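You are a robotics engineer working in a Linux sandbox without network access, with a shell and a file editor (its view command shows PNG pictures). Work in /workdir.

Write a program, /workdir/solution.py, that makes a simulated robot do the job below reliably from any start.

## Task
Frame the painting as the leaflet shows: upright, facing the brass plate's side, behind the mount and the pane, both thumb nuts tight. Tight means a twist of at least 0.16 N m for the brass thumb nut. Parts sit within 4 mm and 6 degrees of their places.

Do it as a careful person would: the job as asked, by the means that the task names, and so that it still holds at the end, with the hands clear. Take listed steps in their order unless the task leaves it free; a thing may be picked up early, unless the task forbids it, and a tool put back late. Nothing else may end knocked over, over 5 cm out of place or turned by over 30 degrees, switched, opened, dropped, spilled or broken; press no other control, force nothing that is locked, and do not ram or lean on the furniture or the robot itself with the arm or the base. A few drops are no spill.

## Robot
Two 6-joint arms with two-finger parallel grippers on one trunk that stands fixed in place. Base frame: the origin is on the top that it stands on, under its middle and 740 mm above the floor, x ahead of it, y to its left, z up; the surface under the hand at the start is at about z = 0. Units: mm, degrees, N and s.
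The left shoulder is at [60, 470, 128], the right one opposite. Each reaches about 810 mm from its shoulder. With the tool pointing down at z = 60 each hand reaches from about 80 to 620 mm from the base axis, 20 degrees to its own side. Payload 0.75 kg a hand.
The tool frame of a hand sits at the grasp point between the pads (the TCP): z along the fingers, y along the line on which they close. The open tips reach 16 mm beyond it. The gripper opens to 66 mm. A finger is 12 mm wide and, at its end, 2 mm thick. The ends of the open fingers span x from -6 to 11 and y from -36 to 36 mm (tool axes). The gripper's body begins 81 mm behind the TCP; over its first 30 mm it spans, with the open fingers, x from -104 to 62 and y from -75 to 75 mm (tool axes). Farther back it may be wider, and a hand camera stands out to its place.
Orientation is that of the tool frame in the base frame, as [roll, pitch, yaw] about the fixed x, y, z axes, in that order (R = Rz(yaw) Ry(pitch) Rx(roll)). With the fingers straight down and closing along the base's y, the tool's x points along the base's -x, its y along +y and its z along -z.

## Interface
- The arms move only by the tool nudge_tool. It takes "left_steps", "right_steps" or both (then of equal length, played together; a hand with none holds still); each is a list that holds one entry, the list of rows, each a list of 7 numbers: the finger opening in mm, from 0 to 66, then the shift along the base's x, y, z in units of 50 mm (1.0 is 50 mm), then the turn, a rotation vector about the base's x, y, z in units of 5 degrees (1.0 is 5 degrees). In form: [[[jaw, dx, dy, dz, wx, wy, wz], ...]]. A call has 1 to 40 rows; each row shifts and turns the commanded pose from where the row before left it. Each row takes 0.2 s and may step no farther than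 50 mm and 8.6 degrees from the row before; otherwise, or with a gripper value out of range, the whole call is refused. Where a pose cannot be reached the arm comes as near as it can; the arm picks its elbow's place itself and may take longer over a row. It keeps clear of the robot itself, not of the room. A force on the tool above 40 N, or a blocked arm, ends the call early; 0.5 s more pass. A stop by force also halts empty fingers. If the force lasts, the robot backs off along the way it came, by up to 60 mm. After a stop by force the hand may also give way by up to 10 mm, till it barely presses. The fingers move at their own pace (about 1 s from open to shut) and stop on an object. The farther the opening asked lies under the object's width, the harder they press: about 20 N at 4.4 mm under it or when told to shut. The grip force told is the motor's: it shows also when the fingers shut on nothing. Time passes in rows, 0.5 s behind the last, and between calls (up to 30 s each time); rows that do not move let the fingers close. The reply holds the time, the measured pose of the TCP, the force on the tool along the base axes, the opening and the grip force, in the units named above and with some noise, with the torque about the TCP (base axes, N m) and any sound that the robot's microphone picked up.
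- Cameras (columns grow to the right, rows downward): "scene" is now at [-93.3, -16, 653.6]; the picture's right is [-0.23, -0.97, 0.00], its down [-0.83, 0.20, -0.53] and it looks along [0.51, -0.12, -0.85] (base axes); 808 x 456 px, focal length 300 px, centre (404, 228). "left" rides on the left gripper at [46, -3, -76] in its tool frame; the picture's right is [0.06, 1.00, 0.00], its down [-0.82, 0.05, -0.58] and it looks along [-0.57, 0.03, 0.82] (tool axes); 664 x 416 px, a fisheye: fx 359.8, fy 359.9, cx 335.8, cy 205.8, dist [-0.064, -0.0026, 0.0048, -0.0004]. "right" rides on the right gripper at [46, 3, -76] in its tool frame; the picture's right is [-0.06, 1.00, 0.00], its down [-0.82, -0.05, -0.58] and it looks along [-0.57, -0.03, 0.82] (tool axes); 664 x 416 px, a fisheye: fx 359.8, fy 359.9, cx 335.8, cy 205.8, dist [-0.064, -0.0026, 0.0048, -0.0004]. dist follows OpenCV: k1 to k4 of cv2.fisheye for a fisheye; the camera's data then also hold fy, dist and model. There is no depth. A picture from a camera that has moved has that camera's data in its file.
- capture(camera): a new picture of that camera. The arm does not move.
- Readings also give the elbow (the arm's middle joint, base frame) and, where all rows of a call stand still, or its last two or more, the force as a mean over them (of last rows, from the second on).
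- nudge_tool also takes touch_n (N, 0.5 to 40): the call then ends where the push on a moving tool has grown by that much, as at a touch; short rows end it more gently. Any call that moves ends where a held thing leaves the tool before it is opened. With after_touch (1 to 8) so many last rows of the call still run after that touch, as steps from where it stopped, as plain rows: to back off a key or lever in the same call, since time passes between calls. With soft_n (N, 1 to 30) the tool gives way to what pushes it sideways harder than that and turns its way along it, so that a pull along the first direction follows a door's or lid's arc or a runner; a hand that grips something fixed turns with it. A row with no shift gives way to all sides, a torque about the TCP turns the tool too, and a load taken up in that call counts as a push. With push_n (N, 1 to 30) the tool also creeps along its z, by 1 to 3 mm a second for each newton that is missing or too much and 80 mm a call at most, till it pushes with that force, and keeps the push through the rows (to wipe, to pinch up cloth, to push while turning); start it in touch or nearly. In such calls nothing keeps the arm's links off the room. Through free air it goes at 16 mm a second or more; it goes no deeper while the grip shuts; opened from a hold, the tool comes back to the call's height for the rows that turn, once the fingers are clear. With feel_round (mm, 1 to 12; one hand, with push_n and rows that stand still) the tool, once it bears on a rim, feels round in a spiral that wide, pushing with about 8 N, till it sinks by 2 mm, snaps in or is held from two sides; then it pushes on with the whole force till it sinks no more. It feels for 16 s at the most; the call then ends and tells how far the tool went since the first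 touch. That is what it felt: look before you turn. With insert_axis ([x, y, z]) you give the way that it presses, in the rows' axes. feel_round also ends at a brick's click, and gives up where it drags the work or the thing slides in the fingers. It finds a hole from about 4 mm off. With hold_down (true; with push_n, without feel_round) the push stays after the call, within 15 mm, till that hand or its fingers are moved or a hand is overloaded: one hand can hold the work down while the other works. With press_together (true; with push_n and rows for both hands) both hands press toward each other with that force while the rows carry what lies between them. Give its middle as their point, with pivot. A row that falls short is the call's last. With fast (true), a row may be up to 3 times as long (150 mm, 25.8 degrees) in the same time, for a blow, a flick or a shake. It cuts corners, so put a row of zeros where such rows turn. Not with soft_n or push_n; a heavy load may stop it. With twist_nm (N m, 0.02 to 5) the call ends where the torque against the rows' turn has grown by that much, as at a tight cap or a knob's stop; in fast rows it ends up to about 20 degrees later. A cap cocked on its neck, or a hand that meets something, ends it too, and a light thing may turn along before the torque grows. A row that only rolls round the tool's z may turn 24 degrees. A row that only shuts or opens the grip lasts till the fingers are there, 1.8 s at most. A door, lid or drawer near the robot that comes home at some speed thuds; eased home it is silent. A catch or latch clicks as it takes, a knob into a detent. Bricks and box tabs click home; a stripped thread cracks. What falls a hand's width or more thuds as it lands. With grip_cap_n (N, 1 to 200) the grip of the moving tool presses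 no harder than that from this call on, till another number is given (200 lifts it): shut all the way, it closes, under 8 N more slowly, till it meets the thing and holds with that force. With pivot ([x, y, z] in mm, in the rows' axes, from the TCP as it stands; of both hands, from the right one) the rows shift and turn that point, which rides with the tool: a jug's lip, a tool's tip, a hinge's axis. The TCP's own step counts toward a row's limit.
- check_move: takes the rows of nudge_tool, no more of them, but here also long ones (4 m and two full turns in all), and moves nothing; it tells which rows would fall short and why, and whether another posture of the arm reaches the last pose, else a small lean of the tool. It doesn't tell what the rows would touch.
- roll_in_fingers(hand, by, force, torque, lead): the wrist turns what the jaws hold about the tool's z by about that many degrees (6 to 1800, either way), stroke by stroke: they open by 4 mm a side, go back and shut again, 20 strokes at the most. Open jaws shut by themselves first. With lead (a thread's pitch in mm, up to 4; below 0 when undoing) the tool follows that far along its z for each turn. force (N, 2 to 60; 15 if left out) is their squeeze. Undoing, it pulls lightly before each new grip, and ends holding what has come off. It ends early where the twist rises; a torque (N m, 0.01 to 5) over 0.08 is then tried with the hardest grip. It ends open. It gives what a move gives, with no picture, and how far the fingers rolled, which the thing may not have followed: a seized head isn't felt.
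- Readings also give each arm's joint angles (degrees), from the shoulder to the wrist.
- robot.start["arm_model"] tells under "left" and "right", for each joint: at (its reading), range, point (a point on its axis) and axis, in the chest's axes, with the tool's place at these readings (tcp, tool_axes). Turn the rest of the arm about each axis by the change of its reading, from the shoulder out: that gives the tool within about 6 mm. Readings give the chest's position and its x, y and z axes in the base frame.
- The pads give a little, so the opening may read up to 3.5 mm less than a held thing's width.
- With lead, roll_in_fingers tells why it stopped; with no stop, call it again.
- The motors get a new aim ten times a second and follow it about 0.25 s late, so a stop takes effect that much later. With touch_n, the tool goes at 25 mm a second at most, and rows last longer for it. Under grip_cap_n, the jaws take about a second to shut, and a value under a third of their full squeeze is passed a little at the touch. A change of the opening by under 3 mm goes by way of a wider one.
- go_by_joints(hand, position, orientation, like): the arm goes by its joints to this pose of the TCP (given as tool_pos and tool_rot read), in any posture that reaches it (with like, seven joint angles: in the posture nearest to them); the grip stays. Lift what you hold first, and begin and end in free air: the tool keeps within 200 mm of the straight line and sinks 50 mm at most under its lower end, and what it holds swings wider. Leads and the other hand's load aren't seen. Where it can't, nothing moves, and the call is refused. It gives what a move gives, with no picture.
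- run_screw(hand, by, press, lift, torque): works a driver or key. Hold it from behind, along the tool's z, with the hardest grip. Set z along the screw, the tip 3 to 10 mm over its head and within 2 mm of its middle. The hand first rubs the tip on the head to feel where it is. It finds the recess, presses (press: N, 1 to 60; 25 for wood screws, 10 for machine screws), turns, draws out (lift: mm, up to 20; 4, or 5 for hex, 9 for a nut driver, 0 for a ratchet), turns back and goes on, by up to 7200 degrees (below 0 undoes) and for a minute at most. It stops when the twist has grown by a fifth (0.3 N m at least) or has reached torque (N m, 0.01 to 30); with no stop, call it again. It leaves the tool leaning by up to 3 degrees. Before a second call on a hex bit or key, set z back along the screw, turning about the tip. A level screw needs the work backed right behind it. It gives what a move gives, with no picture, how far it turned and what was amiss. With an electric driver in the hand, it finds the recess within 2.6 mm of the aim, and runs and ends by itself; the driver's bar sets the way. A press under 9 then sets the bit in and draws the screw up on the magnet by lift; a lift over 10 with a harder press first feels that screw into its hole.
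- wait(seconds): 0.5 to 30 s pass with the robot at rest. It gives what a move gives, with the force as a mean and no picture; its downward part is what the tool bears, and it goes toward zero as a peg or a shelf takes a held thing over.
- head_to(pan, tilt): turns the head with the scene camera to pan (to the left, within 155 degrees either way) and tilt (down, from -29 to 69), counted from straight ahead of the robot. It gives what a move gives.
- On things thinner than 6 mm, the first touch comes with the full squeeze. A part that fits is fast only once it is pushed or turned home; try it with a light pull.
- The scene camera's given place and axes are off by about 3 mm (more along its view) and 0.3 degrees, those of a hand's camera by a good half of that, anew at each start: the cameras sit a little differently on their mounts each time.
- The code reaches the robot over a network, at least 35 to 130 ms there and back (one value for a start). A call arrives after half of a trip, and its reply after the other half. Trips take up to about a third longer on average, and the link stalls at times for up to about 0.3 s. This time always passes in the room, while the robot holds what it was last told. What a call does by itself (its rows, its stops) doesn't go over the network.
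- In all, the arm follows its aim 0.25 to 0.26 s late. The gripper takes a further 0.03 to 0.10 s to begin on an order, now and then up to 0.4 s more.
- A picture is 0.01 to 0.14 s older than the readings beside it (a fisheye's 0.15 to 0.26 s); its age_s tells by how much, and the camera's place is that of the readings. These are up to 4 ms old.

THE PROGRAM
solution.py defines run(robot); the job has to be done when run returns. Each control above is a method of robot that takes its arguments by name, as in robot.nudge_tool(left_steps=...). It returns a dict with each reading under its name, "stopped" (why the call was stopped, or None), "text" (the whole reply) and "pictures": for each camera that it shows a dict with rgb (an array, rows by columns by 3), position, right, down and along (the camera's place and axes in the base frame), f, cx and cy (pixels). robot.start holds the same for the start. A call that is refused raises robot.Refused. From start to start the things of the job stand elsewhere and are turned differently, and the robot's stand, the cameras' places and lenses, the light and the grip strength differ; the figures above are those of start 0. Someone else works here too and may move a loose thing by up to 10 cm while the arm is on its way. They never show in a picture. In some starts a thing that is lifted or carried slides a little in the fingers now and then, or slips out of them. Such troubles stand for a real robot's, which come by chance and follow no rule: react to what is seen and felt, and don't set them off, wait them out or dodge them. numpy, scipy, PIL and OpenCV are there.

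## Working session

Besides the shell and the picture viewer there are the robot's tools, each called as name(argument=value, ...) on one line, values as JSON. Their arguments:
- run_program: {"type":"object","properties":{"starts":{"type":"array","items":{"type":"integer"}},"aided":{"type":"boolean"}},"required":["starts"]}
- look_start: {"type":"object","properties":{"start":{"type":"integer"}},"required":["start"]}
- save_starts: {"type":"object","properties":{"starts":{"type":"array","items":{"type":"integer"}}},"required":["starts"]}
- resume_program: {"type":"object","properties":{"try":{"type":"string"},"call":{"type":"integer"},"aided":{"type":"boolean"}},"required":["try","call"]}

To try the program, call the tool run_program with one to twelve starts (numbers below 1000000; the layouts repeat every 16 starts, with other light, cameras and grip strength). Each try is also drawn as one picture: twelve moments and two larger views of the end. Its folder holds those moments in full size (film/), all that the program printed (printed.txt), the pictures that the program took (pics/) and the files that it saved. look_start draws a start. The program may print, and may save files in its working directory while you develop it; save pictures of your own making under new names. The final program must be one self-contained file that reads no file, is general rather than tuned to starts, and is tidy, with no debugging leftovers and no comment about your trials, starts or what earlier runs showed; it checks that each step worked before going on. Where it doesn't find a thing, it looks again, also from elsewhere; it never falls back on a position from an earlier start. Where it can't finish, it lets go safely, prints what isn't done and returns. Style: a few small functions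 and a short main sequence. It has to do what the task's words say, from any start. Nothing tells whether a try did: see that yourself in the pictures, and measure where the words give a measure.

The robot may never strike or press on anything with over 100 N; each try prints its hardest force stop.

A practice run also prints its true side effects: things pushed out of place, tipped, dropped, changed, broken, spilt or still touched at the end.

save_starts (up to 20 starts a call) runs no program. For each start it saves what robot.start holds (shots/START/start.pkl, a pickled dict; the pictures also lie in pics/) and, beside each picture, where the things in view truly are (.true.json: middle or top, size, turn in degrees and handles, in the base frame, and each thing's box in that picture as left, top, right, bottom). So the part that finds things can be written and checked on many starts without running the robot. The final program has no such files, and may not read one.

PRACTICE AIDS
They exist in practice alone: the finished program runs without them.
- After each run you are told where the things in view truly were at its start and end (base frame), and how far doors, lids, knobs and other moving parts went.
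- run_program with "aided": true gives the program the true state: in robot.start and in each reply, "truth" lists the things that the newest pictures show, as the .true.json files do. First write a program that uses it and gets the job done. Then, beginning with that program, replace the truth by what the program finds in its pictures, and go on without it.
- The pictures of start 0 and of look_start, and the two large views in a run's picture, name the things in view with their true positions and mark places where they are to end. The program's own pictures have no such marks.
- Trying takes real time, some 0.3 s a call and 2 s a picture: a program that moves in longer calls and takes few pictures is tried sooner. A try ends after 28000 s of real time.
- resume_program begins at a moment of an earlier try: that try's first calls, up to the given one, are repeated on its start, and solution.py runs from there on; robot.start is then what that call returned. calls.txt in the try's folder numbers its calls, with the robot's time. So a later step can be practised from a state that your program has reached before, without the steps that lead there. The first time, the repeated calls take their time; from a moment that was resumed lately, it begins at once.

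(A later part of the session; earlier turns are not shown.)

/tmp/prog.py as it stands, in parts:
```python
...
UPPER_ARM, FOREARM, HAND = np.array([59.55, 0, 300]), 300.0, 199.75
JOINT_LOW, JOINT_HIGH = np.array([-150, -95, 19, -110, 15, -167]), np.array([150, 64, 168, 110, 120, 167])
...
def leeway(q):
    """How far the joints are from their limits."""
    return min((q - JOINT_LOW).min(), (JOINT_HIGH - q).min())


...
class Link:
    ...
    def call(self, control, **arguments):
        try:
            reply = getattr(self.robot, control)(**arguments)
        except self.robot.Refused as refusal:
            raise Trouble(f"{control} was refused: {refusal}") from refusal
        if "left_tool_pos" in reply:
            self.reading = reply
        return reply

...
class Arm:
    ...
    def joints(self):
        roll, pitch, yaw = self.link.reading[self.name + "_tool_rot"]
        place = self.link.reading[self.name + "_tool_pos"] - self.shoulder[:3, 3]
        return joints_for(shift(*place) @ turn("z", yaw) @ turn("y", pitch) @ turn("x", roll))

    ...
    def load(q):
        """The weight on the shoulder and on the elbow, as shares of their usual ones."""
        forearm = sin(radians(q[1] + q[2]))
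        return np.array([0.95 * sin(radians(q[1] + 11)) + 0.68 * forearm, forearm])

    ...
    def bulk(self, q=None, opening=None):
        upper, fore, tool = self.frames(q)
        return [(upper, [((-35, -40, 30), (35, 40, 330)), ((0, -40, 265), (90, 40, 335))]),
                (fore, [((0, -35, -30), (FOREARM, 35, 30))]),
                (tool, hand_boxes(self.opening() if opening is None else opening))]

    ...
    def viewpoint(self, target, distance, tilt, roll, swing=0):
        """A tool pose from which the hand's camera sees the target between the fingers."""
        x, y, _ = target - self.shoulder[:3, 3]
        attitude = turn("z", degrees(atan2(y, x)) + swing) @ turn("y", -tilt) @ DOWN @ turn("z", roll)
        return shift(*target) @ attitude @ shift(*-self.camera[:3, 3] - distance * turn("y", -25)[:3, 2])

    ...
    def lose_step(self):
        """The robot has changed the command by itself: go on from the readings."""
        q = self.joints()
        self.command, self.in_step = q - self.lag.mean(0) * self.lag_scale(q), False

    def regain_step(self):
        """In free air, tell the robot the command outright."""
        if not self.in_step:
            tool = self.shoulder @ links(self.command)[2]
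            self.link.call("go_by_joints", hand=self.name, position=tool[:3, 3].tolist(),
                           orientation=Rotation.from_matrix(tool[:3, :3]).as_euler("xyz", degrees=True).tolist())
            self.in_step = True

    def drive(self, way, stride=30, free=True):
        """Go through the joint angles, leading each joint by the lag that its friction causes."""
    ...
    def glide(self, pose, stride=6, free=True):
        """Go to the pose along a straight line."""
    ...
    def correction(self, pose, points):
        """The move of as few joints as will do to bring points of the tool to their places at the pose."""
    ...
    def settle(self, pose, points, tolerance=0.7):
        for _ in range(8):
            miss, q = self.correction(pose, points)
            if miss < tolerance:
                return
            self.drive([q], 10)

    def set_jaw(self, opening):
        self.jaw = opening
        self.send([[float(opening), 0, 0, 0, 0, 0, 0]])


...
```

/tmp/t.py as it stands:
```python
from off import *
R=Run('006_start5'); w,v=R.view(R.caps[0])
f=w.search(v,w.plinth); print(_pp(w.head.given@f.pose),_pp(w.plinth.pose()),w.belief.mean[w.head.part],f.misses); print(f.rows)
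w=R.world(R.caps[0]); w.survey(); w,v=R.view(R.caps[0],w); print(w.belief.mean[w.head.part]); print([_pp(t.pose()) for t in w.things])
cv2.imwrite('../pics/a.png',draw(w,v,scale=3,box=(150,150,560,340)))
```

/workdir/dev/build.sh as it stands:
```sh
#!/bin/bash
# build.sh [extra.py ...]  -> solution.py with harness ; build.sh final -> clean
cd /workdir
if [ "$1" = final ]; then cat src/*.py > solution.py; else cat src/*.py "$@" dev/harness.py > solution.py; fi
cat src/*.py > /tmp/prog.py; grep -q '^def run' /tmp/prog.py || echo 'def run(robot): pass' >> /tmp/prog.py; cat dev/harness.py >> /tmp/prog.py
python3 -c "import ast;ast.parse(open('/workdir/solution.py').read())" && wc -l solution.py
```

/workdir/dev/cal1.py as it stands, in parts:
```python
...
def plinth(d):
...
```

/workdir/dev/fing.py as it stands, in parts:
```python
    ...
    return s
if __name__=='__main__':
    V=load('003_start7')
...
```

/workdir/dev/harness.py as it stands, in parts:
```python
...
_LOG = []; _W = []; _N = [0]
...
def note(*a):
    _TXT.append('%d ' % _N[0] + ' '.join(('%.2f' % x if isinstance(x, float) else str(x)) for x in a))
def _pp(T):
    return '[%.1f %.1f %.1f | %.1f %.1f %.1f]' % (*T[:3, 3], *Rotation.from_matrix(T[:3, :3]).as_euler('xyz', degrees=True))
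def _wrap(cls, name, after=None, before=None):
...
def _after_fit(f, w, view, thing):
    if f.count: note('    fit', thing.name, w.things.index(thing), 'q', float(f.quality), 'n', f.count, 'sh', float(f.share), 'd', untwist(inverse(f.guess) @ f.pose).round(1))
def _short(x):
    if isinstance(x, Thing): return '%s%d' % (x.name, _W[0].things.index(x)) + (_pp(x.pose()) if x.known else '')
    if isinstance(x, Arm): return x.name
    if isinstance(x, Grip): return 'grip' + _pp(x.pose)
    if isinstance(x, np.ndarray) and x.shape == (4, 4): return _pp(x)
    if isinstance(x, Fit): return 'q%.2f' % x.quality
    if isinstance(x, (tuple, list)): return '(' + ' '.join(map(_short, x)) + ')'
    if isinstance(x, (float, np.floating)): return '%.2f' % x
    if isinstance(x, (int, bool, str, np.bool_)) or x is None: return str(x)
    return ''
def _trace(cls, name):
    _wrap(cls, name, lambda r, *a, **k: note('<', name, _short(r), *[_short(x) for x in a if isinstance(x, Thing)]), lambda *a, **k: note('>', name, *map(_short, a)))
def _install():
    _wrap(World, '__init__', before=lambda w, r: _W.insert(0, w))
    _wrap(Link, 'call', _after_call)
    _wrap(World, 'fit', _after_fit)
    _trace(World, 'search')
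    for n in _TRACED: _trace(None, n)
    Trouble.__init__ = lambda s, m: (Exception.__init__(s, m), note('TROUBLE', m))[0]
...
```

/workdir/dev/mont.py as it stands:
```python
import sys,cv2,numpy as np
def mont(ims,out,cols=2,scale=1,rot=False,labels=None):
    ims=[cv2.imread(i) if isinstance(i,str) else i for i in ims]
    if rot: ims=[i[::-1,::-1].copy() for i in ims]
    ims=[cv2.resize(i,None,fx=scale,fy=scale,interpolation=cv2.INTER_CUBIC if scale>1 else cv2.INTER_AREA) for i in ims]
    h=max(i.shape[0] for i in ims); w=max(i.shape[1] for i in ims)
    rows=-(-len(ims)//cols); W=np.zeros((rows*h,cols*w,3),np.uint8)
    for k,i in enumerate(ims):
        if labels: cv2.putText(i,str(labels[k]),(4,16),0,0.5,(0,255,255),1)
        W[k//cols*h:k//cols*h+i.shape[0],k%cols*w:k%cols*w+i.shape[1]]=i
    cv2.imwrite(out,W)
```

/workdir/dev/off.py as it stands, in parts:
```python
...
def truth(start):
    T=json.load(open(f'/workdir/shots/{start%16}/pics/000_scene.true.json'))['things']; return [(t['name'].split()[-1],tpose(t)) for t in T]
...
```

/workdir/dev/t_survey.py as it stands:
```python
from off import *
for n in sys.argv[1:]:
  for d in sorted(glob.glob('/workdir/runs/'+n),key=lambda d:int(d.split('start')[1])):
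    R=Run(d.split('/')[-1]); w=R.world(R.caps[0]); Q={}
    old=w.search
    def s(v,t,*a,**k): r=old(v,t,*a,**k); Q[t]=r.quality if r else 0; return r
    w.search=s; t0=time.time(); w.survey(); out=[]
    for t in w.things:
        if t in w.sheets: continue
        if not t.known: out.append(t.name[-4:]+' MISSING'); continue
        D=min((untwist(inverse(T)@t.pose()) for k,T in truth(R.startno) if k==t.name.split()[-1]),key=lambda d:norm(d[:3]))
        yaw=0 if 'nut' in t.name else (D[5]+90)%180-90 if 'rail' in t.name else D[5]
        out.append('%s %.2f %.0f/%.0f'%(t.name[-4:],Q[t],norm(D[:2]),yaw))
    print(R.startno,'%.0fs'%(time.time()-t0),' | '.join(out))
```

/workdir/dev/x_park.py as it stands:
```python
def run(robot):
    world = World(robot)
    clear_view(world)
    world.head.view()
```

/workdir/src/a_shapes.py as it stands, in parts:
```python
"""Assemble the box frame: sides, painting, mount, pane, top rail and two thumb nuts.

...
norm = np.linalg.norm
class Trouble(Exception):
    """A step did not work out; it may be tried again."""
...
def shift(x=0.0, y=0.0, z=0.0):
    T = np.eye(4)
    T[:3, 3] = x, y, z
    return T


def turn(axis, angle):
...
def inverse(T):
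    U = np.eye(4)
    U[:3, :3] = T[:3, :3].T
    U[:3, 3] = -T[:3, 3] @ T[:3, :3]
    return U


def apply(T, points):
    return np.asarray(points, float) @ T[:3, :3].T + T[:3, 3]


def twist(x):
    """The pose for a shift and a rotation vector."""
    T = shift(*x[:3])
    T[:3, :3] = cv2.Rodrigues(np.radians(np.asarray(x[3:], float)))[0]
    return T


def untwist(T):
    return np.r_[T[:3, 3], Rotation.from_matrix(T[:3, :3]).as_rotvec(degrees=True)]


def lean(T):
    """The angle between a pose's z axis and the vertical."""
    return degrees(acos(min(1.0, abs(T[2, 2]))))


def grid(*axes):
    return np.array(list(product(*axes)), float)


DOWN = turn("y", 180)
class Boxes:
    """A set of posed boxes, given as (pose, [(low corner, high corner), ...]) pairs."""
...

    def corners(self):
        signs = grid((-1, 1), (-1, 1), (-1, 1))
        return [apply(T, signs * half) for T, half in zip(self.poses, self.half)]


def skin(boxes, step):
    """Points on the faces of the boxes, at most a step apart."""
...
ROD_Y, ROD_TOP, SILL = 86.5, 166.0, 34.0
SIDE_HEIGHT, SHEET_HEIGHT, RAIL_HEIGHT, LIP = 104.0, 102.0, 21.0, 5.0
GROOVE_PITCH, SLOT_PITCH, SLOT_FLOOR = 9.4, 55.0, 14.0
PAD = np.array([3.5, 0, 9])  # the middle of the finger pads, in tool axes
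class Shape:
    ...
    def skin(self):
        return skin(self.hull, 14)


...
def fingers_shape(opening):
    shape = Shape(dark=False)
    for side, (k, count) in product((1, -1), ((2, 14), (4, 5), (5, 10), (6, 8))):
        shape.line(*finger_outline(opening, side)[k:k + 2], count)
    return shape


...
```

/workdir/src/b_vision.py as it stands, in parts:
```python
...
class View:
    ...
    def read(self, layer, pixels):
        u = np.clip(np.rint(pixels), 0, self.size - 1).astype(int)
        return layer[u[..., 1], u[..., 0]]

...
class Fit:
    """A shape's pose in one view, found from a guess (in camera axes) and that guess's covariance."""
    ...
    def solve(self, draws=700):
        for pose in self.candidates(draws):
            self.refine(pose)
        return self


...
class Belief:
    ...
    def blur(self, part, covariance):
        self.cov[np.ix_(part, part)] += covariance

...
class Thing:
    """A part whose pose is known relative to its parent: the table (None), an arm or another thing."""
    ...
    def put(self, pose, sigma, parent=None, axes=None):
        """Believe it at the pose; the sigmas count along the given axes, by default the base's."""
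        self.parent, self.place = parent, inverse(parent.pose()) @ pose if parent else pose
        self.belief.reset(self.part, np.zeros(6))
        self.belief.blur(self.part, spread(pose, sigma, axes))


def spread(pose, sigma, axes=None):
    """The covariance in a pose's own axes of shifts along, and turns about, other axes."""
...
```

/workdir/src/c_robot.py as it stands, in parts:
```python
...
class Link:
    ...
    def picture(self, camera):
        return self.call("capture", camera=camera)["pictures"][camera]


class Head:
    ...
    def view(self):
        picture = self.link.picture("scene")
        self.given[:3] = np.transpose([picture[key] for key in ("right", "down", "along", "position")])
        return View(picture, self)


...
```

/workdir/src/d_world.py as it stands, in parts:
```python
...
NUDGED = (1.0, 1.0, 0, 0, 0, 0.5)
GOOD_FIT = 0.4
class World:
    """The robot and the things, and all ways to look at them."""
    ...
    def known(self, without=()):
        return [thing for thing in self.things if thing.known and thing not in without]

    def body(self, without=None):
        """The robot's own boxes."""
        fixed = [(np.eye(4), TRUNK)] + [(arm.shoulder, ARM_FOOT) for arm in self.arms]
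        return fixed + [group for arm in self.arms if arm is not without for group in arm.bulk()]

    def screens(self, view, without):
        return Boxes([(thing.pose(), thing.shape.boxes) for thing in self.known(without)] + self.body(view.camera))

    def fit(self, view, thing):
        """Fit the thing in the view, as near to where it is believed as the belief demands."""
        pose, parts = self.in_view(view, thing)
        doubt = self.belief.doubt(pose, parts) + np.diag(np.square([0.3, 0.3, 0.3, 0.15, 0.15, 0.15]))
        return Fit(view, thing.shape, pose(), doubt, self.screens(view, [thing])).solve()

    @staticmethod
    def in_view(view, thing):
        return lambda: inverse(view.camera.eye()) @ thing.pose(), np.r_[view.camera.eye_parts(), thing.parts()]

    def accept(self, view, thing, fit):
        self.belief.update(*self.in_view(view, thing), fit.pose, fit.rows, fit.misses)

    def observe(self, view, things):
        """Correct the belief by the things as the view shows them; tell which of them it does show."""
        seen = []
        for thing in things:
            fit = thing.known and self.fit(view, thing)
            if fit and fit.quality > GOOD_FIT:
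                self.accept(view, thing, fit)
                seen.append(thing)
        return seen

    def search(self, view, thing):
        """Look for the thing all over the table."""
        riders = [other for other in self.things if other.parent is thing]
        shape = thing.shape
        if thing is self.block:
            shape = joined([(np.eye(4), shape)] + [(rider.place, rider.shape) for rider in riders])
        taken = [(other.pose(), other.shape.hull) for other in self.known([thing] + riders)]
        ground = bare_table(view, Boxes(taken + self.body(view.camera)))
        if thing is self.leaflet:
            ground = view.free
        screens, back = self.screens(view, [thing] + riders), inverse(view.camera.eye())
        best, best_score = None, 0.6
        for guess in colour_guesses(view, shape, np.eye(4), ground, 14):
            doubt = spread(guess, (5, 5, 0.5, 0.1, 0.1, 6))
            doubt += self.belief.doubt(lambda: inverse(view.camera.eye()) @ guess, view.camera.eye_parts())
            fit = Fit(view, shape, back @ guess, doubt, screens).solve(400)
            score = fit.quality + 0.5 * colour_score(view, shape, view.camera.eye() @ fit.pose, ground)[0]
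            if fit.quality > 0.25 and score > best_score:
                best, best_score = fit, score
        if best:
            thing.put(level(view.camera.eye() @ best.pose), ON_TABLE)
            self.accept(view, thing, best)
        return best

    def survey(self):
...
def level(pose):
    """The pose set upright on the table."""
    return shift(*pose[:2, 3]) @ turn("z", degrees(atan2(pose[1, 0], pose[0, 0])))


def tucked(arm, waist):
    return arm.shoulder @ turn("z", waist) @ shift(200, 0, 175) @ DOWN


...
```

View /workdir/pics/a.png

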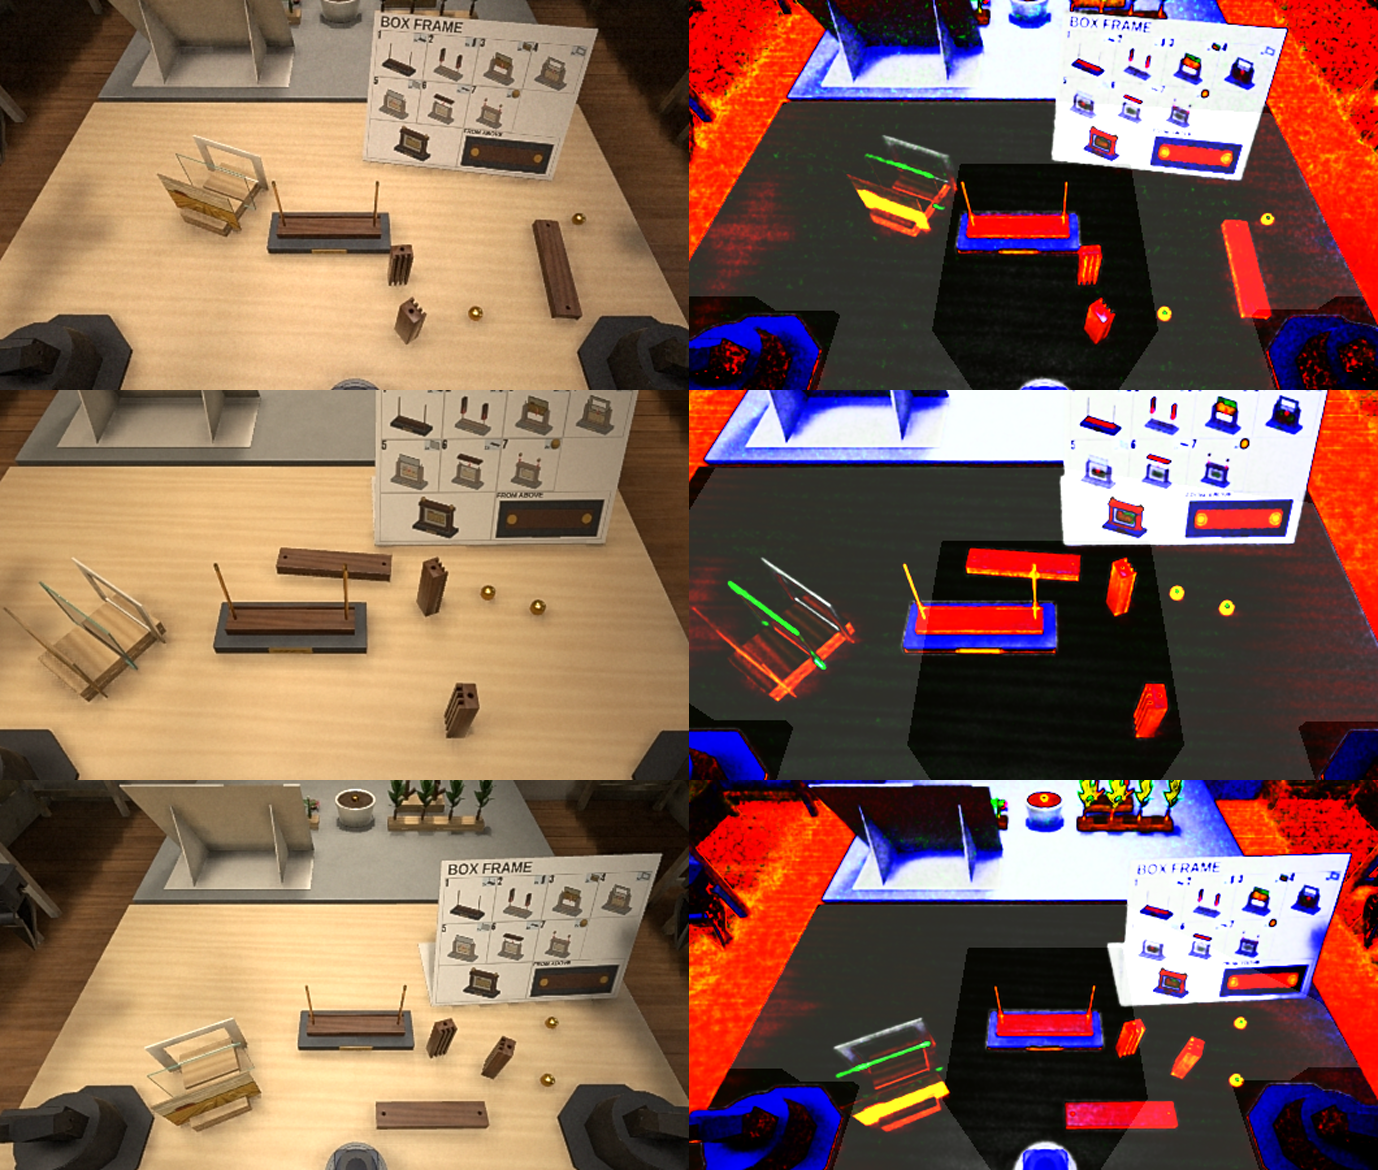

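```bash
cd /workdir/dev; cp /tmp/t.py t.py; python3 t.py; python3 -c "
import pickle
L=pickle.load(open('../runs/006_start5/log.pkl','rb'))
print([ (t['name'][-5:],t['centre'],t['yaw']) for t in L[-2][3]['truth']])"
```

```text
[(' side', [196.0, -71.0, 52.0], -19.0), (' side', [119.0, -69.0, 52.0], 17.0), ('nting', [209.0, 314.0, 65.0], -83.0), ('mount', [318.0, 326.0, 65.0], -83.0), (' pane', [264.0, 320.0, 65.0], -83.0), (' rail', [394.0, -237.0, 11.0], 90.0), ('b nut', [335.0, -177.0, 11.0], 82.0), ('b nut', [331.0, -314.0, 11.0], 78.0), ('block', [264.0, 320.0, 15.0], -83.0), ('aflet', [584.0, -268.0, 133.0], -78.0)]Traceback (most recent call last):
  File "/workdir/dev/t.py", line 3, in <module>
    f=w.search(v,w.plinth); print(_pp(w.head.given@f.pose),_pp(w.plinth.pose()),w.belief.mean[w.head.part],f.misses); print(f.rows)
                                  ^^^
NameError: name '_pp' is not defined
```

```bash
cd /workdir/dev; echo 'pp=_pp' >> off.py; sed -i 's/_pp/pp/g' t.py; python3 t.py
```

```text
[337.7 96.5 -1.3 | -0.1 0.0 -0.3] [338.6 97.3 -0.0 | -0.0 -0.0 -0.5] [ 0.02 -0.39 -1.01  0.08 -0.06  0.02] [-0.03 -0.    0.37 -0.04  0.07  0.1 ]
[[-3.09  0.65 -1.81 -1.36 -1.87  0.63]
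 [ 0.    3.5   0.51 -4.56 -0.72  0.56]
 [ 0.    0.   -0.55 -0.59  0.73 -0.74]
 [ 0.    0.    0.    4.15  0.69 -1.93]
 [ 0.    0.    0.    0.   -1.27 -0.56]
 [ 0.    0.    0.    0.    0.    2.6 ]]
[-1.98 -0.61 -2.21 -0.3  -0.2   0.41]
['[333.7 101.5 -0.1 | -0.0 0.0 2.9]', '[491.7 -287.2 0.1 | 0.0 0.0 12.9]', '[268.7 322.2 0.0 | 0.0 0.0 7.8]', '[214.2 314.8 14.0 | 0.0 0.0 7.8]', '[323.2 329.6 14.0 | 0.0 0.0 7.8]', '[268.7 322.2 14.0 | 0.0 0.0 7.8]', '[392.0 -235.5 -0.1 | -0.0 -0.0 -174.8]', '[200.6 -70.5 -0.0 | 0.0 -0.0 -16.4]', '[122.9 -66.2 -0.0 | -0.0 -0.0 120.8]', '[327.9 -312.9 -0.0 | -0.0 -0.0 -30.0]', '[334.2 -174.9 -0.0 | 0.0 -0.0 -9.0]']
```

```bash
cd /workdir && python3 - <<'E'
s=open('src/c_robot.py').read()
s=s.replace('''        self.given[:3] = np.transpose([picture[key] for key in ("right", "down", "along", "position")])
''','''        u, _, v = np.linalg.svd(np.transpose([picture[axis] for axis in ("right", "down", "along")]))
        self.given[:3] = np.c_[u @ v, picture["position"]]
''')
open('src/c_robot.py','w').write(s)
E
dev/build.sh dev/x_park.py; cd dev; python3 t_survey.py '006*'; python3 t.py >/dev/null
```

```text
1116 solution.py
0 10s inth 0.92 3/-0 | flet 0.90 4/-0 | lock 0.81 3/-0 | rail 0.89 4/0 | side 0.83 2/0 | side 0.73 2/-8 |  nut 0.51 4/0 |  nut 0.50 5/0
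1 9s inth 0.92 4/-0 | flet 0.91 4/0 | lock 0.78 4/1 | rail 0.92 4/0 | side 0.88 5/3 | side 0.90 3/-1 |  nut 0.57 5/0 |  nut 0.56 4/0
2 9s inth 0.90 4/0 | flet 0.81 6/0 | lock 0.83 5/0 | rail 0.86 5/0 | side 0.83 4/6 | side 0.77 4/-1 |  nut 0.57 4/0 |  nut 0.54 3/0
3 9s inth 0.91 3/-0 | flet 0.81 7/0 | lock 0.84 2/-0 | rail 0.88 2/-0 | side 0.87 2/-3 | side 0.76 1/5 |  nut 0.56 3/0 |  nut 0.54 2/0
4 10s inth 0.88 7/-0 | flet 0.79 9/0 | lock 0.79 7/-0 | rail 0.87 7/0 | side 0.80 7/7 | side 0.76 6/-4 |  nut 0.55 6/0 |  nut 0.74 5/0
5 11s inth 0.90 7/-1 | flet 0.80 8/-1 | lock 0.77 7/-1 | rail 0.89 3/-1 | side 0.86 4/-0 | side 0.62 4/14 |  nut 0.56 3/0 |  nut 0.51 5/0
6 10s inth 0.88 7/-0 | flet 0.81 8/-0 | lock 0.79 8/-0 | rail 0.90 8/-0 | side 0.81 7/-1 | side 0.82 6/-2 |  nut 0.56 7/0 |  nut 0.48 8/0
7 12s inth 0.90 4/0 | flet 0.86 6/-0 | lock 0.82 6/-0 | rail 0.92 5/0 | side 0.83 4/1 | side 0.80 3/4 |  nut 0.67 4/0 |  nut 0.60 4/0
8 11s inth 0.89 5/-0 | flet 0.73 7/-0 | lock 0.85 5/-1 | rail 0.90 6/-0 | side 0.83 5/-1 | side 0.81 6/-4 |  nut 0.52 5/0 |  nut 0.51 6/0
9 12s inth 0.91 7/-0 | flet 0.82 9/0 | lock 0.76 7/0 | rail 0.91 6/0 | side 0.82 6/-1 | side 0.77 5/8 |  nut 0.55 6/0 |  nut 0.55 5/0
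10 11s inth 0.87 6/-0 | flet 0.83 6/-0 | lock 0.78 7/0 | rail 0.92 8/-0 | side 0.86 7/-2 | side 0.86 8/-4 |  nut 0.52 9/0 |  nut 0.52 8/0
11 12s inth 0.92 2/-0 | flet 0.83 3/-0 | lock 0.79 2/0 | rail 0.91 3/-0 | side 0.82 4/7 | side 0.73 6/82 |  nut 0.56 3/0 |  nut 0.55 4/0
```

View /workdir/pics/a.png

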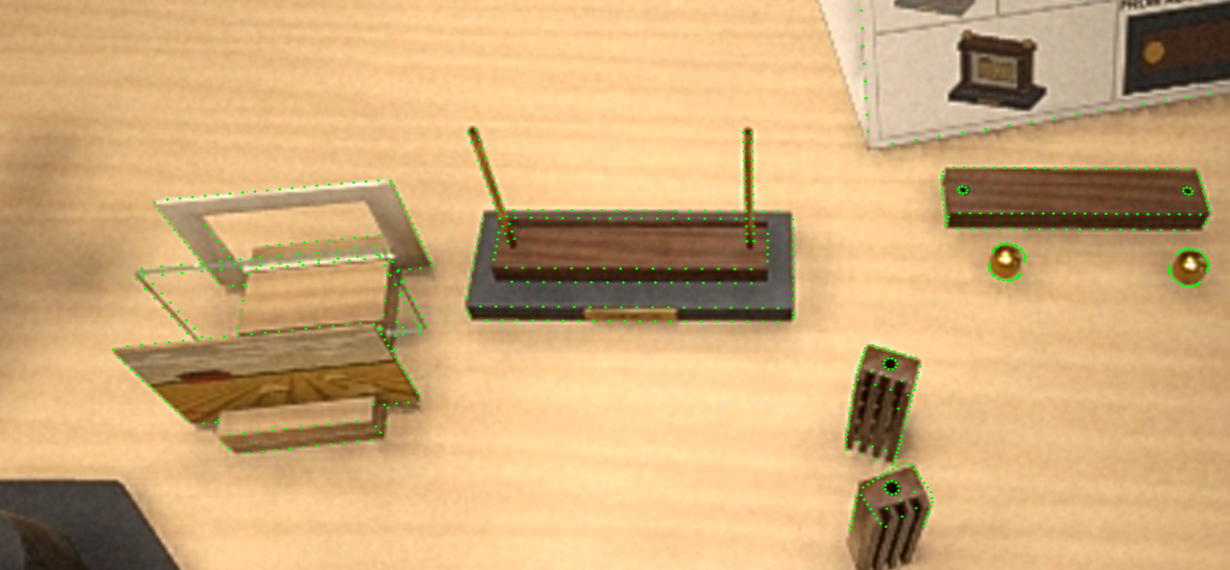

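```bash
cd /workdir && python3 - <<'E'
s=open('src/d_world.py').read()
a=s.index("    def fit(self"); b=s.index("    @staticmethod\n    def in_view")
s=s[:a]+'''    def fit(self, view, thing, slack=0):
        """Fit the thing in the view, as near to where it is believed as the belief and the slack demand."""
        pose, parts = self.in_view(view, thing)
        doubt = self.belief.doubt(pose, parts) + np.diag([0.1] * 3 + [0.02] * 3) + slack
        return Fit(view, thing.shape, pose(), doubt, self.screens(view, [thing])).solve()

'''+s[b:]
a=s.index("    def observe(self"); b=s.index("    def search(")
s=s[:a]+'''    def observe(self, view, thing, slack=None):
        """Correct the belief by the thing if the view shows it. It may have moved by the slack."""
        fit = self.fit(view, thing)
        if slack is not None:
            moved = self.fit(view, thing, slack)
            if moved.quality > max(fit.quality + 0.04, GOOD_FIT):
                self.belief.blur(thing.part, slack)
                fit = moved
        if fit.quality > GOOD_FIT:
            self.accept(view, thing, fit)
        return fit.quality > GOOD_FIT

    def look(self, camera, focus, slack=None):
        """Take in a new picture, and tell whether it shows the thing in focus."""
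        view = camera.view()
        for thing in self.known([focus, self.leaflet, self.block] + self.nuts):
            self.observe(view, thing)
        return self.observe(view, focus, slack)

'''+s[b:]
a=s.index("def tucked(")
s=s[:a]
open('src/d_world.py','w').write(s)
E
cat > src/e_motion.py <<'E'
# ---------------------------------------------------------------- getting about

BACK_OFF = 55.0  # from this far behind a grip the hand looks at a thing and comes in


class Room:
    """The free space round an arm."""

    def __init__(self, world, arm, without=()):
        self.arm = arm
        things = world.known(without)
        self.loads = [(inverse(arm.pose()) @ thing.pose(), thing.shape.hull) for thing in things if thing.parent is arm]
        self.points = np.vstack([apply(thing.pose(), thing.shape.skin) for thing in things if thing.parent is not arm]
                                + [apply(pose, skin(boxes, 45)) for pose, boxes in world.body(arm)
                                   if pose is not arm.shoulder])

    def clearance(self, q, opening=66):
        groups = self.arm.bulk(q, opening)
        tool = groups[-1][0]
        hand = Boxes(groups[2:] + [(tool @ pose, hull) for pose, hull in self.loads])
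        near = self.points[norm(self.points - tool[:3, 3], axis=1) < 280]
        high = self.points[self.points[:, 2] > 120]
        return min(hand.distance(near), Boxes(groups[:2]).distance(high), hand.lowest() + 8)


def raised(arm, q, height, pull):
    """The joints with the tool lifted to the height, drawn in by the pull and as much more as it takes."""
    pose = arm.pose(q)
    pose[2, 3] = max(pose[2, 3], height)
    outward = turn("z", q[0])[:3, 0]
    pull = np.clip((apply(pose, (0, 0, -HAND)) - arm.shoulder[:3, 3]) @ outward - 190, 0, pull)
    for more in range(0, 300, 10):
        q = arm.solve(shift(*-(pull + more) * outward) @ pose)
        if q[2] > JOINT_LOW[2]:
            break
    return np.clip(q, JOINT_LOW, JOINT_HIGH)


def travel(world, arm, pose):
    """Go to the pose through free air, over whatever stands in the way."""
    arm.regain_step()
    room, start, goal = Room(world, arm), arm.joints(), arm.solve(pose)
    if leeway(goal) < -4:
        raise Trouble(f"the {arm.name} arm does not reach")
    opening = max(arm.jaw, arm.opening())
    ends = [(arm.pose(q)[:3, 3], 0.7 * room.clearance(q, opening)) for q in (start, goal)]

    def shortfall(way):
        steps = [q for a, b in zip([start] + way, way) for q in np.linspace(a, b, 2 + int(abs(b - a).max() / 3))]
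        return max(min([32] + [free + 0.2 * norm(arm.pose(q)[:3, 3] - at) for at, free in ends])
                   - room.clearance(q, opening) for q in steps)

    def over(height, pull):
        return [raised(arm, q, height - drop, pull * (drop == 0))
                for q, drop in ((start, 140), (start, 70), (start, 0), (goal, 0), (goal, 70), (goal, 140))]

    options = []
    for height, pull in ((0, 0), (180, 0), (250, 0), (310, 0), (310, 100), (360, 0), (360, 130), (330, 300)):
        way = over(height, pull) + [goal]
        options.append((shortfall(way), way))
        if options[-1][0] <= 0:
            break
    worst, way = min(options, key=lambda option: option[0])
    if worst > 18:
        raise Trouble(f"the {arm.name} arm has no free way")
    arm.drive(way)


def tuck(world, arm):
    """Put the arm where it is in nobody's way."""
    pose = arm.shoulder @ turn("z", 5 * arm.side) @ shift(200, 0, 175) @ DOWN
    if norm((pose - arm.pose())[:3, 3]) > 40:
        travel(world, arm, pose)


def clear_view(world):
    """Before anything is known: draw both arms up, in and aside."""
    for arm in world.arms:
        arm.regain_step()
        arm.jaw, q = 66, arm.joints()
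        arm.drive([raised(arm, q, 290, 0), raised(arm, q, 305, 500)])
        tuck(world, arm)
    world.link.call("head_to", pan=0, tilt=55)


def go_and_face(world, arm, target, stances):
    """Point the hand's camera at the target from the first stance that is free and within reach."""
    room = Room(world, arm)
    for stance in stances:
        pose = arm.viewpoint(target, *stance)
        q = arm.solve(pose)
        if leeway(q) > 3 and room.clearance(q) > 45:
            arm.jaw = 66
            travel(world, arm, pose)
            return True
    return False


def calibrate(world, arm):
    """Learn the errors of an arm and its camera from its fingers and from views of the plinth."""
    seen = 0
    for number, (tilt, roll) in enumerate(((10, 0), (35, -70), (5, 80), (45, 10), (20, 40), (20, -40))):
        stances = [(distance, tilt + more, roll) for distance in (290, 340) for more in (0, 10, 20, 30)]
        if seen == 4 or not go_and_face(world, arm, apply(world.plinth.pose(), (0, 0, 45)), stances):
            continue
        view = arm.view()
        if number == 0:
            fingers = Thing("fingers", fingers_shape(arm.opening()), world.belief)
            fingers.put(arm.pose(), (0.4, 0.3, 0.7, 0.3, 0.3, 0.3), arm, arm.pose())
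            world.observe(view, fingers)
        fit = world.fit(view, world.plinth)
        if fit.quality > 0.6:
            world.accept(view, world.plinth, fit)
            seen += 1
    if seen < 3:
        raise Trouble(f"the {arm.name} hand's camera does not find the plinth")


# ---------------------------------------------------------------- choosing an arm and a grip

class Planner:
    """Chooses how a thing is to be taken, and a place to set it down if one grip does not serve."""

    def __init__(self, world, thing):
        self.world, self.thing = world, thing
        self.rooms = {arm: Room(world, arm, [thing]) for arm in world.arms}
        self.ways = list(product(world.arms, thing.shape.grips))

    def cost(self, arm, grip, pose, rise, with_room=True):
        """The cost of holding the thing at the pose, and of lifting it from there by the rise."""
        tool = pose @ grip.pose
        joints = []
        for place in (shift(z=rise) @ tool, tool, tool @ shift(z=-BACK_OFF)):
            joints.append(arm.solve(place))
            if leeway(joints[-1]) < 1:
                return np.inf
        free = min(self.rooms[arm].clearance(q, grip.opening) for q in joints) if with_room else 30
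        return 5 / (min(map(leeway, joints)) + 2) + (10 / free) ** 2 if free > 1.5 else np.inf

    def costs(self, poses, rise):
        found = [(grip.cost / 2 + self.cost(arm, grip, pose, rise), arm, grip, number)
                 for arm, grip in self.ways for number, pose in enumerate(poses)]
        return sorted((item for item in found if item[0] < np.inf), key=lambda item: item[0])

    def free_places(self):
        """Poses on the table where the thing would stand well clear of all else."""
        points = np.vstack([room.points for room in self.rooms.values()])[::3] * (1, 1, 0)
        spots = grid(range(130, 460, 40), range(-340, 261, 40))
        poses = [shift(x, y) @ turn("z", yaw) for x, y in spots for yaw in range(0, 360, 30)
                 if norm(points[:, :2] - (x, y), axis=1).min() > 55]
        return [pose for pose in poses if Boxes([(pose, self.thing.shape.hull)]).distance(points) > 35]

    def choose(self, goals, rise):
        """Returns the cost, the arm, the grip, and either the goal's number or a pose on the table."""
        takes = self.costs([self.thing.pose()], 35)
        gives = self.costs(goals, rise)
        plans = [(a + b, arm, grip, number) for a, arm, grip, _ in takes for b, other_arm, other_grip, number in gives
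                 if arm is other_arm and grip is other_grip]
        if takes and gives and min([plan[0] for plan in plans], default=np.inf) > takes[0][0] + gives[0][0] + 4:
            plans += self.by_way_of_the_table(takes, gives)
        if not plans:
            raise Trouble(f"no arm can bring the {self.thing.name} to its place")
        return min(plans, key=lambda plan: plan[0])

    def by_way_of_the_table(self, takes, gives):
        def plan(place, with_room):
            first, second = [min(((cost + grip.cost / 2 + self.cost(arm, grip, place, 35, with_room), arm, grip)
                                  for cost, arm, grip, _ in ends[:6]), key=lambda item: item[0])
                             for ends in (takes, gives)]
            return 2.5 + first[0] + second[0], first[1], first[2], place

        rough = sorted((plan(place, False) for place in self.free_places()), key=lambda item: item[0])
        return [item for item in (plan(item[3], True) for item in rough[:25]) if item[0] < np.inf]


E
cat > src/f_job.py <<'E'
# ---------------------------------------------------------------- handling a part

SLIDE = (4, 0.1, 4, 0.2, 5, 0.2)  # how a part may slide between the pads, in tool axes
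CREEP = (0.25, 0.05, 0.25, 0.15, 0.3, 0.15)
SHOVE = (12, 12, 0, 0, 0, 15)


class Seat:
    """A place in the frame, the parts that may fill it, and how far above it they enter their guides."""

    def __init__(self, world, name, parts, place, entry, turns=(0,)):
        self.world, self.name, self.parts, self.entry = world, name, parts, entry
        self.places = [place @ turn("z", angle) for angle in turns]
        self.part = None

    def poses(self):
        return [self.world.plinth.pose() @ place for place in self.places]


def in_hand(thing, sigma):
    return spread(thing.pose(), sigma, thing.parent.pose() @ shift(*PAD))


def tool_for(thing, pose):
    """The tool's pose at which the held thing has the pose."""
    return pose @ inverse(thing.pose()) @ thing.parent.pose()


def tips_of(thing):
    return apply(inverse(thing.parent.pose()) @ thing.pose(), thing.shape.tips)


def inspect(world, arm, thing, grip):
    """Look at the thing from just behind the grip."""
    arm.jaw = 66
    travel(world, arm, thing.pose() @ grip.pose @ shift(z=-BACK_OFF))
    if not world.look(arm, thing, spread(thing.pose(), SHOVE)):
        raise Trouble(f"the {thing.name} is not where it was")


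def pick(world, arm, thing, grip):
    arm.jaw = grip.opening
    arm.glide(thing.pose() @ grip.pose @ shift(z=-34), 10)
    if not world.look(arm, thing, spread(thing.pose(), SHOVE)):
        raise Trouble(f"the {thing.name} is not where it was")
    arm.glide(thing.pose() @ grip.pose @ shift(z=-2))
    arm.settle(thing.pose() @ grip.pose, [PAD], 0.8)
    arm.set_jaw(0)
    x, _, z, _, pitch, _ = untwist(inverse(arm.pose()) @ thing.pose() @ grip.pose)
    held = arm.pose() @ twist((x, 0, z, 0, pitch, 0)) @ inverse(grip.pose)
    thing.put(held, (0.8, 0.4, 0.8, 0.7, 1, 0.7), arm, arm.pose() @ shift(*PAD))
    check_hold(thing, grip)
    arm.glide(shift(z=35) @ arm.pose())
    watch(world, thing, grip, [arm])


def check_hold(thing, grip):
    if not max(grip.width - 4.5, 0.4) < thing.parent.opening() < grip.width + 2:
        raise Trouble(f"the fingers do not hold the {thing.name}")


def watch(world, thing, grip, cameras):
    """See how the thing lies in the fingers."""
    check_hold(thing, grip)
    world.belief.blur(thing.part, in_hand(thing, CREEP))
    return [world.look(camera, thing, in_hand(thing, SLIDE)) for camera in cameras]


def let_go(world, thing, opening, sigma, parent=None, pose=None):
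    arm = thing.parent
    thing.put(thing.pose() if pose is None else pose, sigma, parent)
    arm.set_jaw(opening)
    arm.glide(arm.pose() @ shift(z=-BACK_OFF), 8)


def put_down(world, thing, grip, place):
    arm = thing.parent
    travel(world, arm, tool_for(thing, shift(z=35) @ place))
    watch(world, thing, grip, [arm, world.head])
    arm.glide(tool_for(thing, shift(z=6) @ place))
    arm.settle(tool_for(thing, shift(z=4) @ place), tips_of(thing), 1.5)
    arm.glide(tool_for(thing, shift(z=-1) @ level(thing.pose())), free=False)
    let_go(world, thing, grip.opening, (2, 2, 0.3, 0.1, 0.1, 3), pose=level(thing.pose()))


def post_watcher(world, arm, seat):
    """Bring the other hand's camera to where it sees the part enter."""
    other, = [each for each in world.arms if each is not arm]
    target = apply(seat.poses()[0], (0, 0, 0)) * (1, 1, 0) + (0, 0, 120)
    x, y, _ = target - other.shoulder[:3, 3]
    facing = degrees(atan2(*world.plinth.pose()[1::-1, 0]) - atan2(y, x))
    stances = [(distance, tilt, 0, facing - other.side * aside)
               for distance in (230, 280, 340) for aside in (35, 50, 20, 65) for tilt in (45, 30)]
    return [other] if go_and_face(world, other, target, stances) else []


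def line_up(world, thing, grip, pose, cameras):
    """Hold the thing at pose(), and see that it is there."""
    arm = thing.parent
    for _ in range(4):
        arm.settle(tool_for(thing, pose()), tips_of(thing))
        watch(world, thing, grip, cameras)
        if arm.correction(tool_for(thing, pose()), tips_of(thing))[0] < 1:
            return


def insert(world, thing, grip, seat, number):
    arm = thing.parent

    def above(height):
        return shift(z=height) @ seat.poses()[number]

    def height():
        return (apply(thing.pose(), thing.shape.tips) - apply(above(0), thing.shape.tips))[:, 2].max()

    travel(world, arm, tool_for(thing, above(seat.entry + 22)))
    cameras = [arm] + post_watcher(world, arm, seat)
    watch(world, thing, grip, cameras + [world.head])
    for _ in range(4):
        arm.glide(tool_for(thing, above(seat.entry + 6)))
        line_up(world, thing, grip, lambda: above(seat.entry + 4), cameras)
        if thing in world.nuts:
            return screw_on(world, thing, grip, seat, above, cameras)
        arm.drive([arm.correction(tool_for(thing, above(seat.entry - 4)), tips_of(thing))[1]], 3, free=False)
        arm.glide(tool_for(thing, above(seat.entry - 10)), 3, free=False)
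        watch(world, thing, grip, cameras)
        if height() < seat.entry - 6:
            break
        arm.glide(shift(z=12) @ arm.pose(), free=False)
    else:
        raise Trouble(f"the {thing.name} does not enter")
    last = 11 if thing in world.sheets[1:] else 1
    for level_ in np.linspace(seat.entry - 10, last, 2 + int(seat.entry / 35))[1:]:
        arm.glide(tool_for(thing, above(level_)), free=False)
        world.belief.blur(world.plinth.part, np.diag(np.square(NUDGED)) / 10)
        watch(world, thing, grip, cameras[-1:])
    let_go(world, thing, 7 if thing in world.sheets else grip.opening, (0.7, 0.7, 0.3, 0.3, 0.3, 1.5), world.plinth, above(0))
    for camera in cameras:
        world.look(camera, thing, spread(thing.pose(), (1, 1, 5, 1, 1, 4)))


def screw_on(world, thing, grip, seat, above, cameras):
    arm = thing.parent
    arm.drive([arm.correction(tool_for(thing, above(seat.entry - 5)), tips_of(thing))[1]], 3, free=False)
    watch(world, thing, grip, cameras)
    thing.put(above(seat.entry - 3), (0.5, 0.5, 3, 1, 1, 1), world.plinth)
    for _ in range(8):
        reply = world.link.call("roll_in_fingers", hand=arm.name, by=720, lead=1.0, torque=0.25)
        arm.lose_step()
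        arm.jaw = arm.opening()
        for camera in cameras:
            world.look(camera, thing, spread(thing.pose(), (0.1, 0.1, 4, 0.1, 0.1, 0.1)))
        if reply["stopped"]:
            break
    arm.set_jaw(grip.opening)
    arm.glide(arm.pose() @ shift(z=-BACK_OFF), 8)


def fit_part(world, seat):
    for _ in range(4):
        loose = [part for part in seat.parts if part.known and part.parent is not world.plinth]
        goals = [shift(z=20 * (loose[0] in world.sheets)) @ pose for pose in seat.poses()]
        rise = seat.entry + 22 - 20 * (loose[0] in world.sheets)
        (_, arm, grip, where), thing = min(((Planner(world, part).choose(goals, rise), part) for part in loose),
                                           key=lambda item: item[0][0])
        inspect(world, arm, thing, grip)
        pick(world, arm, thing, grip)
        if np.ndim(where):
            put_down(world, thing, grip, where)
        else:
            insert(world, thing, grip, seat, where)
        for each in world.arms:
            tuck(world, each)
        world.look(world.head, thing)
        if not np.ndim(where):
            return


def seats(world):
    """The leaflet's steps, in its order."""
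    top = SILL + SIDE_HEIGHT
    ends = (("right", -1), ("left", 1))
    return ([Seat(world, f"{name} side", world.sides, shift(0, s * ROD_Y, SILL) @ turn("z", s * 90), ROD_TOP - SILL)
             for name, s in ends]
            + [Seat(world, sheet.name, [sheet], shift(groove * GROOVE_PITCH, 0, SILL), SIDE_HEIGHT)
               for sheet, groove in zip(world.sheets, (1, 0, -1))]
            + [Seat(world, "top rail", [world.rail], shift(z=top - LIP), ROD_TOP - top, (0, 180))]
            + [Seat(world, f"{name} thumb nut", world.nuts, shift(0, s * ROD_Y, 154), ROD_TOP - 154, range(0, 360, 60))
               for name, s in ends])


def run(robot):
    world = World(robot)
    clear_view(world)
    world.survey()
    for arm in world.arms:
        calibrate(world, arm)
        tuck(world, arm)
    for seat in seats(world):
        fit_part(world, seat)
E
python3 - <<'E'
s=open('/workdir/src/a_shapes.py').read()
s=s.replace('''    def corners(self):''','''    def lowest(self):
        return (self.poses[:, 2, 3] - (abs(self.poses[:, 2, :3]) * self.half[:, 0]).sum(1)).min()

    def corners(self):''')
open('/workdir/src/a_shapes.py','w').write(s)
s=open('/workdir/dev/harness.py').read()
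s=s.replace("w.things.index(thing), 'q'","w.things.index(thing) if thing in w.things else '', 'q'")
s=s.replace("    _trace(World, 'search')\n","    _trace(World, 'search'); _trace(Planner, 'choose')\n    _wrap(World, 'look', _after_look)\n")
s=s.replace("def _short(x):",'''def _after_look(r, w, cam, focus, *a, **k):
    if not focus.known: return
    c = apply(focus.pose(), np.mean(focus.shape.hull[0], 0))
    T = [t for t in _LOG[-1][3].get('truth', []) if t['name'].split()[-1] == focus.name.split()[-1]]
    t = min(T, key=lambda t: norm(t['centre'] - c)) if T else None
    note('   =', r, _short(focus), 'mid', c.round(1), *(['TRUE', t['centre'], t['yaw'], t['tilt']] if t else []),
         *(['inhand', _pp(inverse(focus.parent.pose()) @ focus.pose())] if isinstance(focus.parent, Arm) else []))
def _short(x):''')
open('/workdir/dev/harness.py','w').write(s)
E
dev/build.sh; cat > dev/t_plan.py <<'E'
from off import *
class Fake:
    Refused=KeyError
    def __init__(s,n): s.start=pickle.load(open(f'/workdir/shots/{n}/start.pkl','rb'))
def setq(w,a,T):
    w.link.reading[a.name+'_tool_pos']=T[:3,3].tolist(); w.link.reading[a.name+'_tool_rot']=Rotation.from_matrix(T[:3,:3]).as_euler('xyz',degrees=True).tolist()
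def mk(n):
    w=World(Fake(n))
    for a in w.arms: setq(w,a,a.shoulder@turn('z',5*a.side)@shift(200,0,175)@DOWN)
    for k,T in truth(n):
        t=[t for t in w.things if t.name.split()[-1]==k and not t.known][0]; t.put(T,np.ones(6)*.1)
    return w
if __name__=='__main__':
  for n in map(int,sys.argv[1:]):
    w=mk(n); out=[]; t0=time.time()
    for seat in seats(w):
      try:
        for _ in range(3):
            loose=[p for p in seat.parts if p.parent is not w.plinth]; up=20*(loose[0] in w.sheets)
            (c,arm,grip,where),t=min(((Planner(w,p).choose([shift(z=up)@x for x in seat.poses()],seat.entry+22-up),p) for p in loose),key=lambda i:i[0][0])
            out.append('%s:%s%.0f(%.1f)'%(t.name.split()[-1][:4],arm.name[0],lean(grip.pose),c)+('>%.0f,%.0f'%tuple(where[:2,3]) if np.ndim(where) else ''))
            if np.ndim(where): t.put(where,np.ones(6))
            else: t.put(seat.poses()[where],np.ones(6),w.plinth); break
      except Trouble as e: out.append(str(e))
    print(n,'%.0fs'%(time.time()-t0),*out,flush=True)
E
cd dev; (python3 t_plan.py 0 1 2 3 4 5 6 7 > /tmp/a.txt 2>&1 &  python3 t_plan.py 8 9 10 11 12 13 14 15 >/tmp/b.txt 2>&1; wait; cat /tmp/a.txt /tmp/b.txt)
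```

```text
1492 solution.py
0 9s side:r10(0.8) side:r0(3.4)>170,20 side:l10(0.5) pain:l10(0.8) moun:l28(10.4) pane:l36(7.7) rail:r20(1.8) nut:r0(9.0) nut:r0(13.3)>130,-20 nut:l0(8.9)
1 14s side:r20(1.1) side:l10(0.6) pain:l0(0.7) moun:l28(10.3) pane:l36(7.7) rail:l0(1.1) no arm can bring the thumb nut to its place nut:r0(13.3)>130,20 nut:l0(8.8)
2 5s side:r10(0.6) side:r28(1.4) pain:l28(2.5) moun:l28(10.5) pane:l36(7.9) rail:r0(1.1) nut:r0(8.9) nut:r0(13.6)>130,-20 nut:l0(9.0)
3 6s side:r10(0.6) side:r36(1.5) pain:l10(0.9) moun:l28(10.3) pane:l36(7.7) rail:r0(1.3) nut:r0(8.9) nut:r0(13.6)>130,20 nut:l0(8.8)
4 14s side:l20(1.6) side:r0(3.3)>170,-20 side:l10(0.5) pain:l0(0.7) moun:l28(10.3) pane:l36(7.7) rail:r28(2.2) no arm can bring the thumb nut to its place nut:r0(13.3)>130,-20 nut:l0(8.8)
5 12s side:l20(1.0) side:l10(0.6) pain:l0(0.7) moun:l28(10.2) pane:l36(7.8) rail:r28(2.3) no arm can bring the thumb nut to its place nut:r0(13.2)>130,-20 nut:l0(8.8)
6 16s side:l10(0.7) side:l10(0.6) pain:l0(0.6) moun:l28(10.2) pane:l36(7.7) rail:r28(2.2) nut:r0(13.4)>130,-20 nut:l0(9.0) nut:r0(13.4)>130,-20 nut:l0(8.8)
7 12s side:l20(1.0) side:l10(0.9) pain:l0(0.7) moun:l28(10.3) pane:l36(7.7) rail:r28(2.3) no arm can bring the thumb nut to its place nut:r0(13.2)>130,20 nut:l0(8.8)
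8 6s side:r10(0.6) side:r36(1.7) pain:l10(0.9) moun:l28(10.3) pane:l36(7.7) rail:r0(1.3) nut:r0(8.9) nut:r0(13.5)>130,-20 nut:l0(8.9)
9 5s side:r10(0.6) side:r36(1.6) pain:l10(0.9) moun:l28(10.4) pane:l36(8.0) rail:r0(1.2) nut:r0(8.9) nut:r0(13.6)>130,-20 nut:l0(8.9)
10 12s side:l20(0.9) side:l28(1.6) pain:l0(0.7) moun:l28(10.4) pane:l36(7.8) rail:l10(1.5) no arm can bring the thumb nut to its place nut:r0(13.2)>130,20 nut:l0(8.8)
11 5s side:r0(0.8) side:r28(1.2) pain:l28(2.4) moun:l28(10.6) pane:l36(7.8) rail:r0(1.2) nut:r0(8.8) nut:r0(13.7)>130,-20 nut:l0(9.0)
12 5s side:r10(0.5) side:r36(1.5) pain:l10(0.9) moun:l28(10.4) pane:l36(7.9) rail:r0(1.3) nut:r0(8.9) nut:r0(13.4)>130,-20 nut:l0(8.9)
13 5s side:r10(0.6) side:r36(2.5) pain:l0(0.7) moun:l28(10.3) pane:l36(7.8) rail:r10(1.4) nut:r0(8.9) nut:r0(13.9)>130,-20 nut:l0(9.1)
14 8s side:r0(0.6) side:r0(3.4)>170,20 side:l10(0.6) pain:l10(0.9) moun:l28(10.3) pane:l36(7.8) rail:r0(1.3) nut:r0(8.9) nut:r0(13.7)>130,-20 nut:l0(8.9)
15 6s side:r10(0.6) side:r36(1.5) pain:l10(0.9) moun:l28(10.4) pane:l36(7.9) rail:r0(1.2) nut:r0(8.9) nut:r0(13.5)>130,-20 nut:l0(8.9)
```

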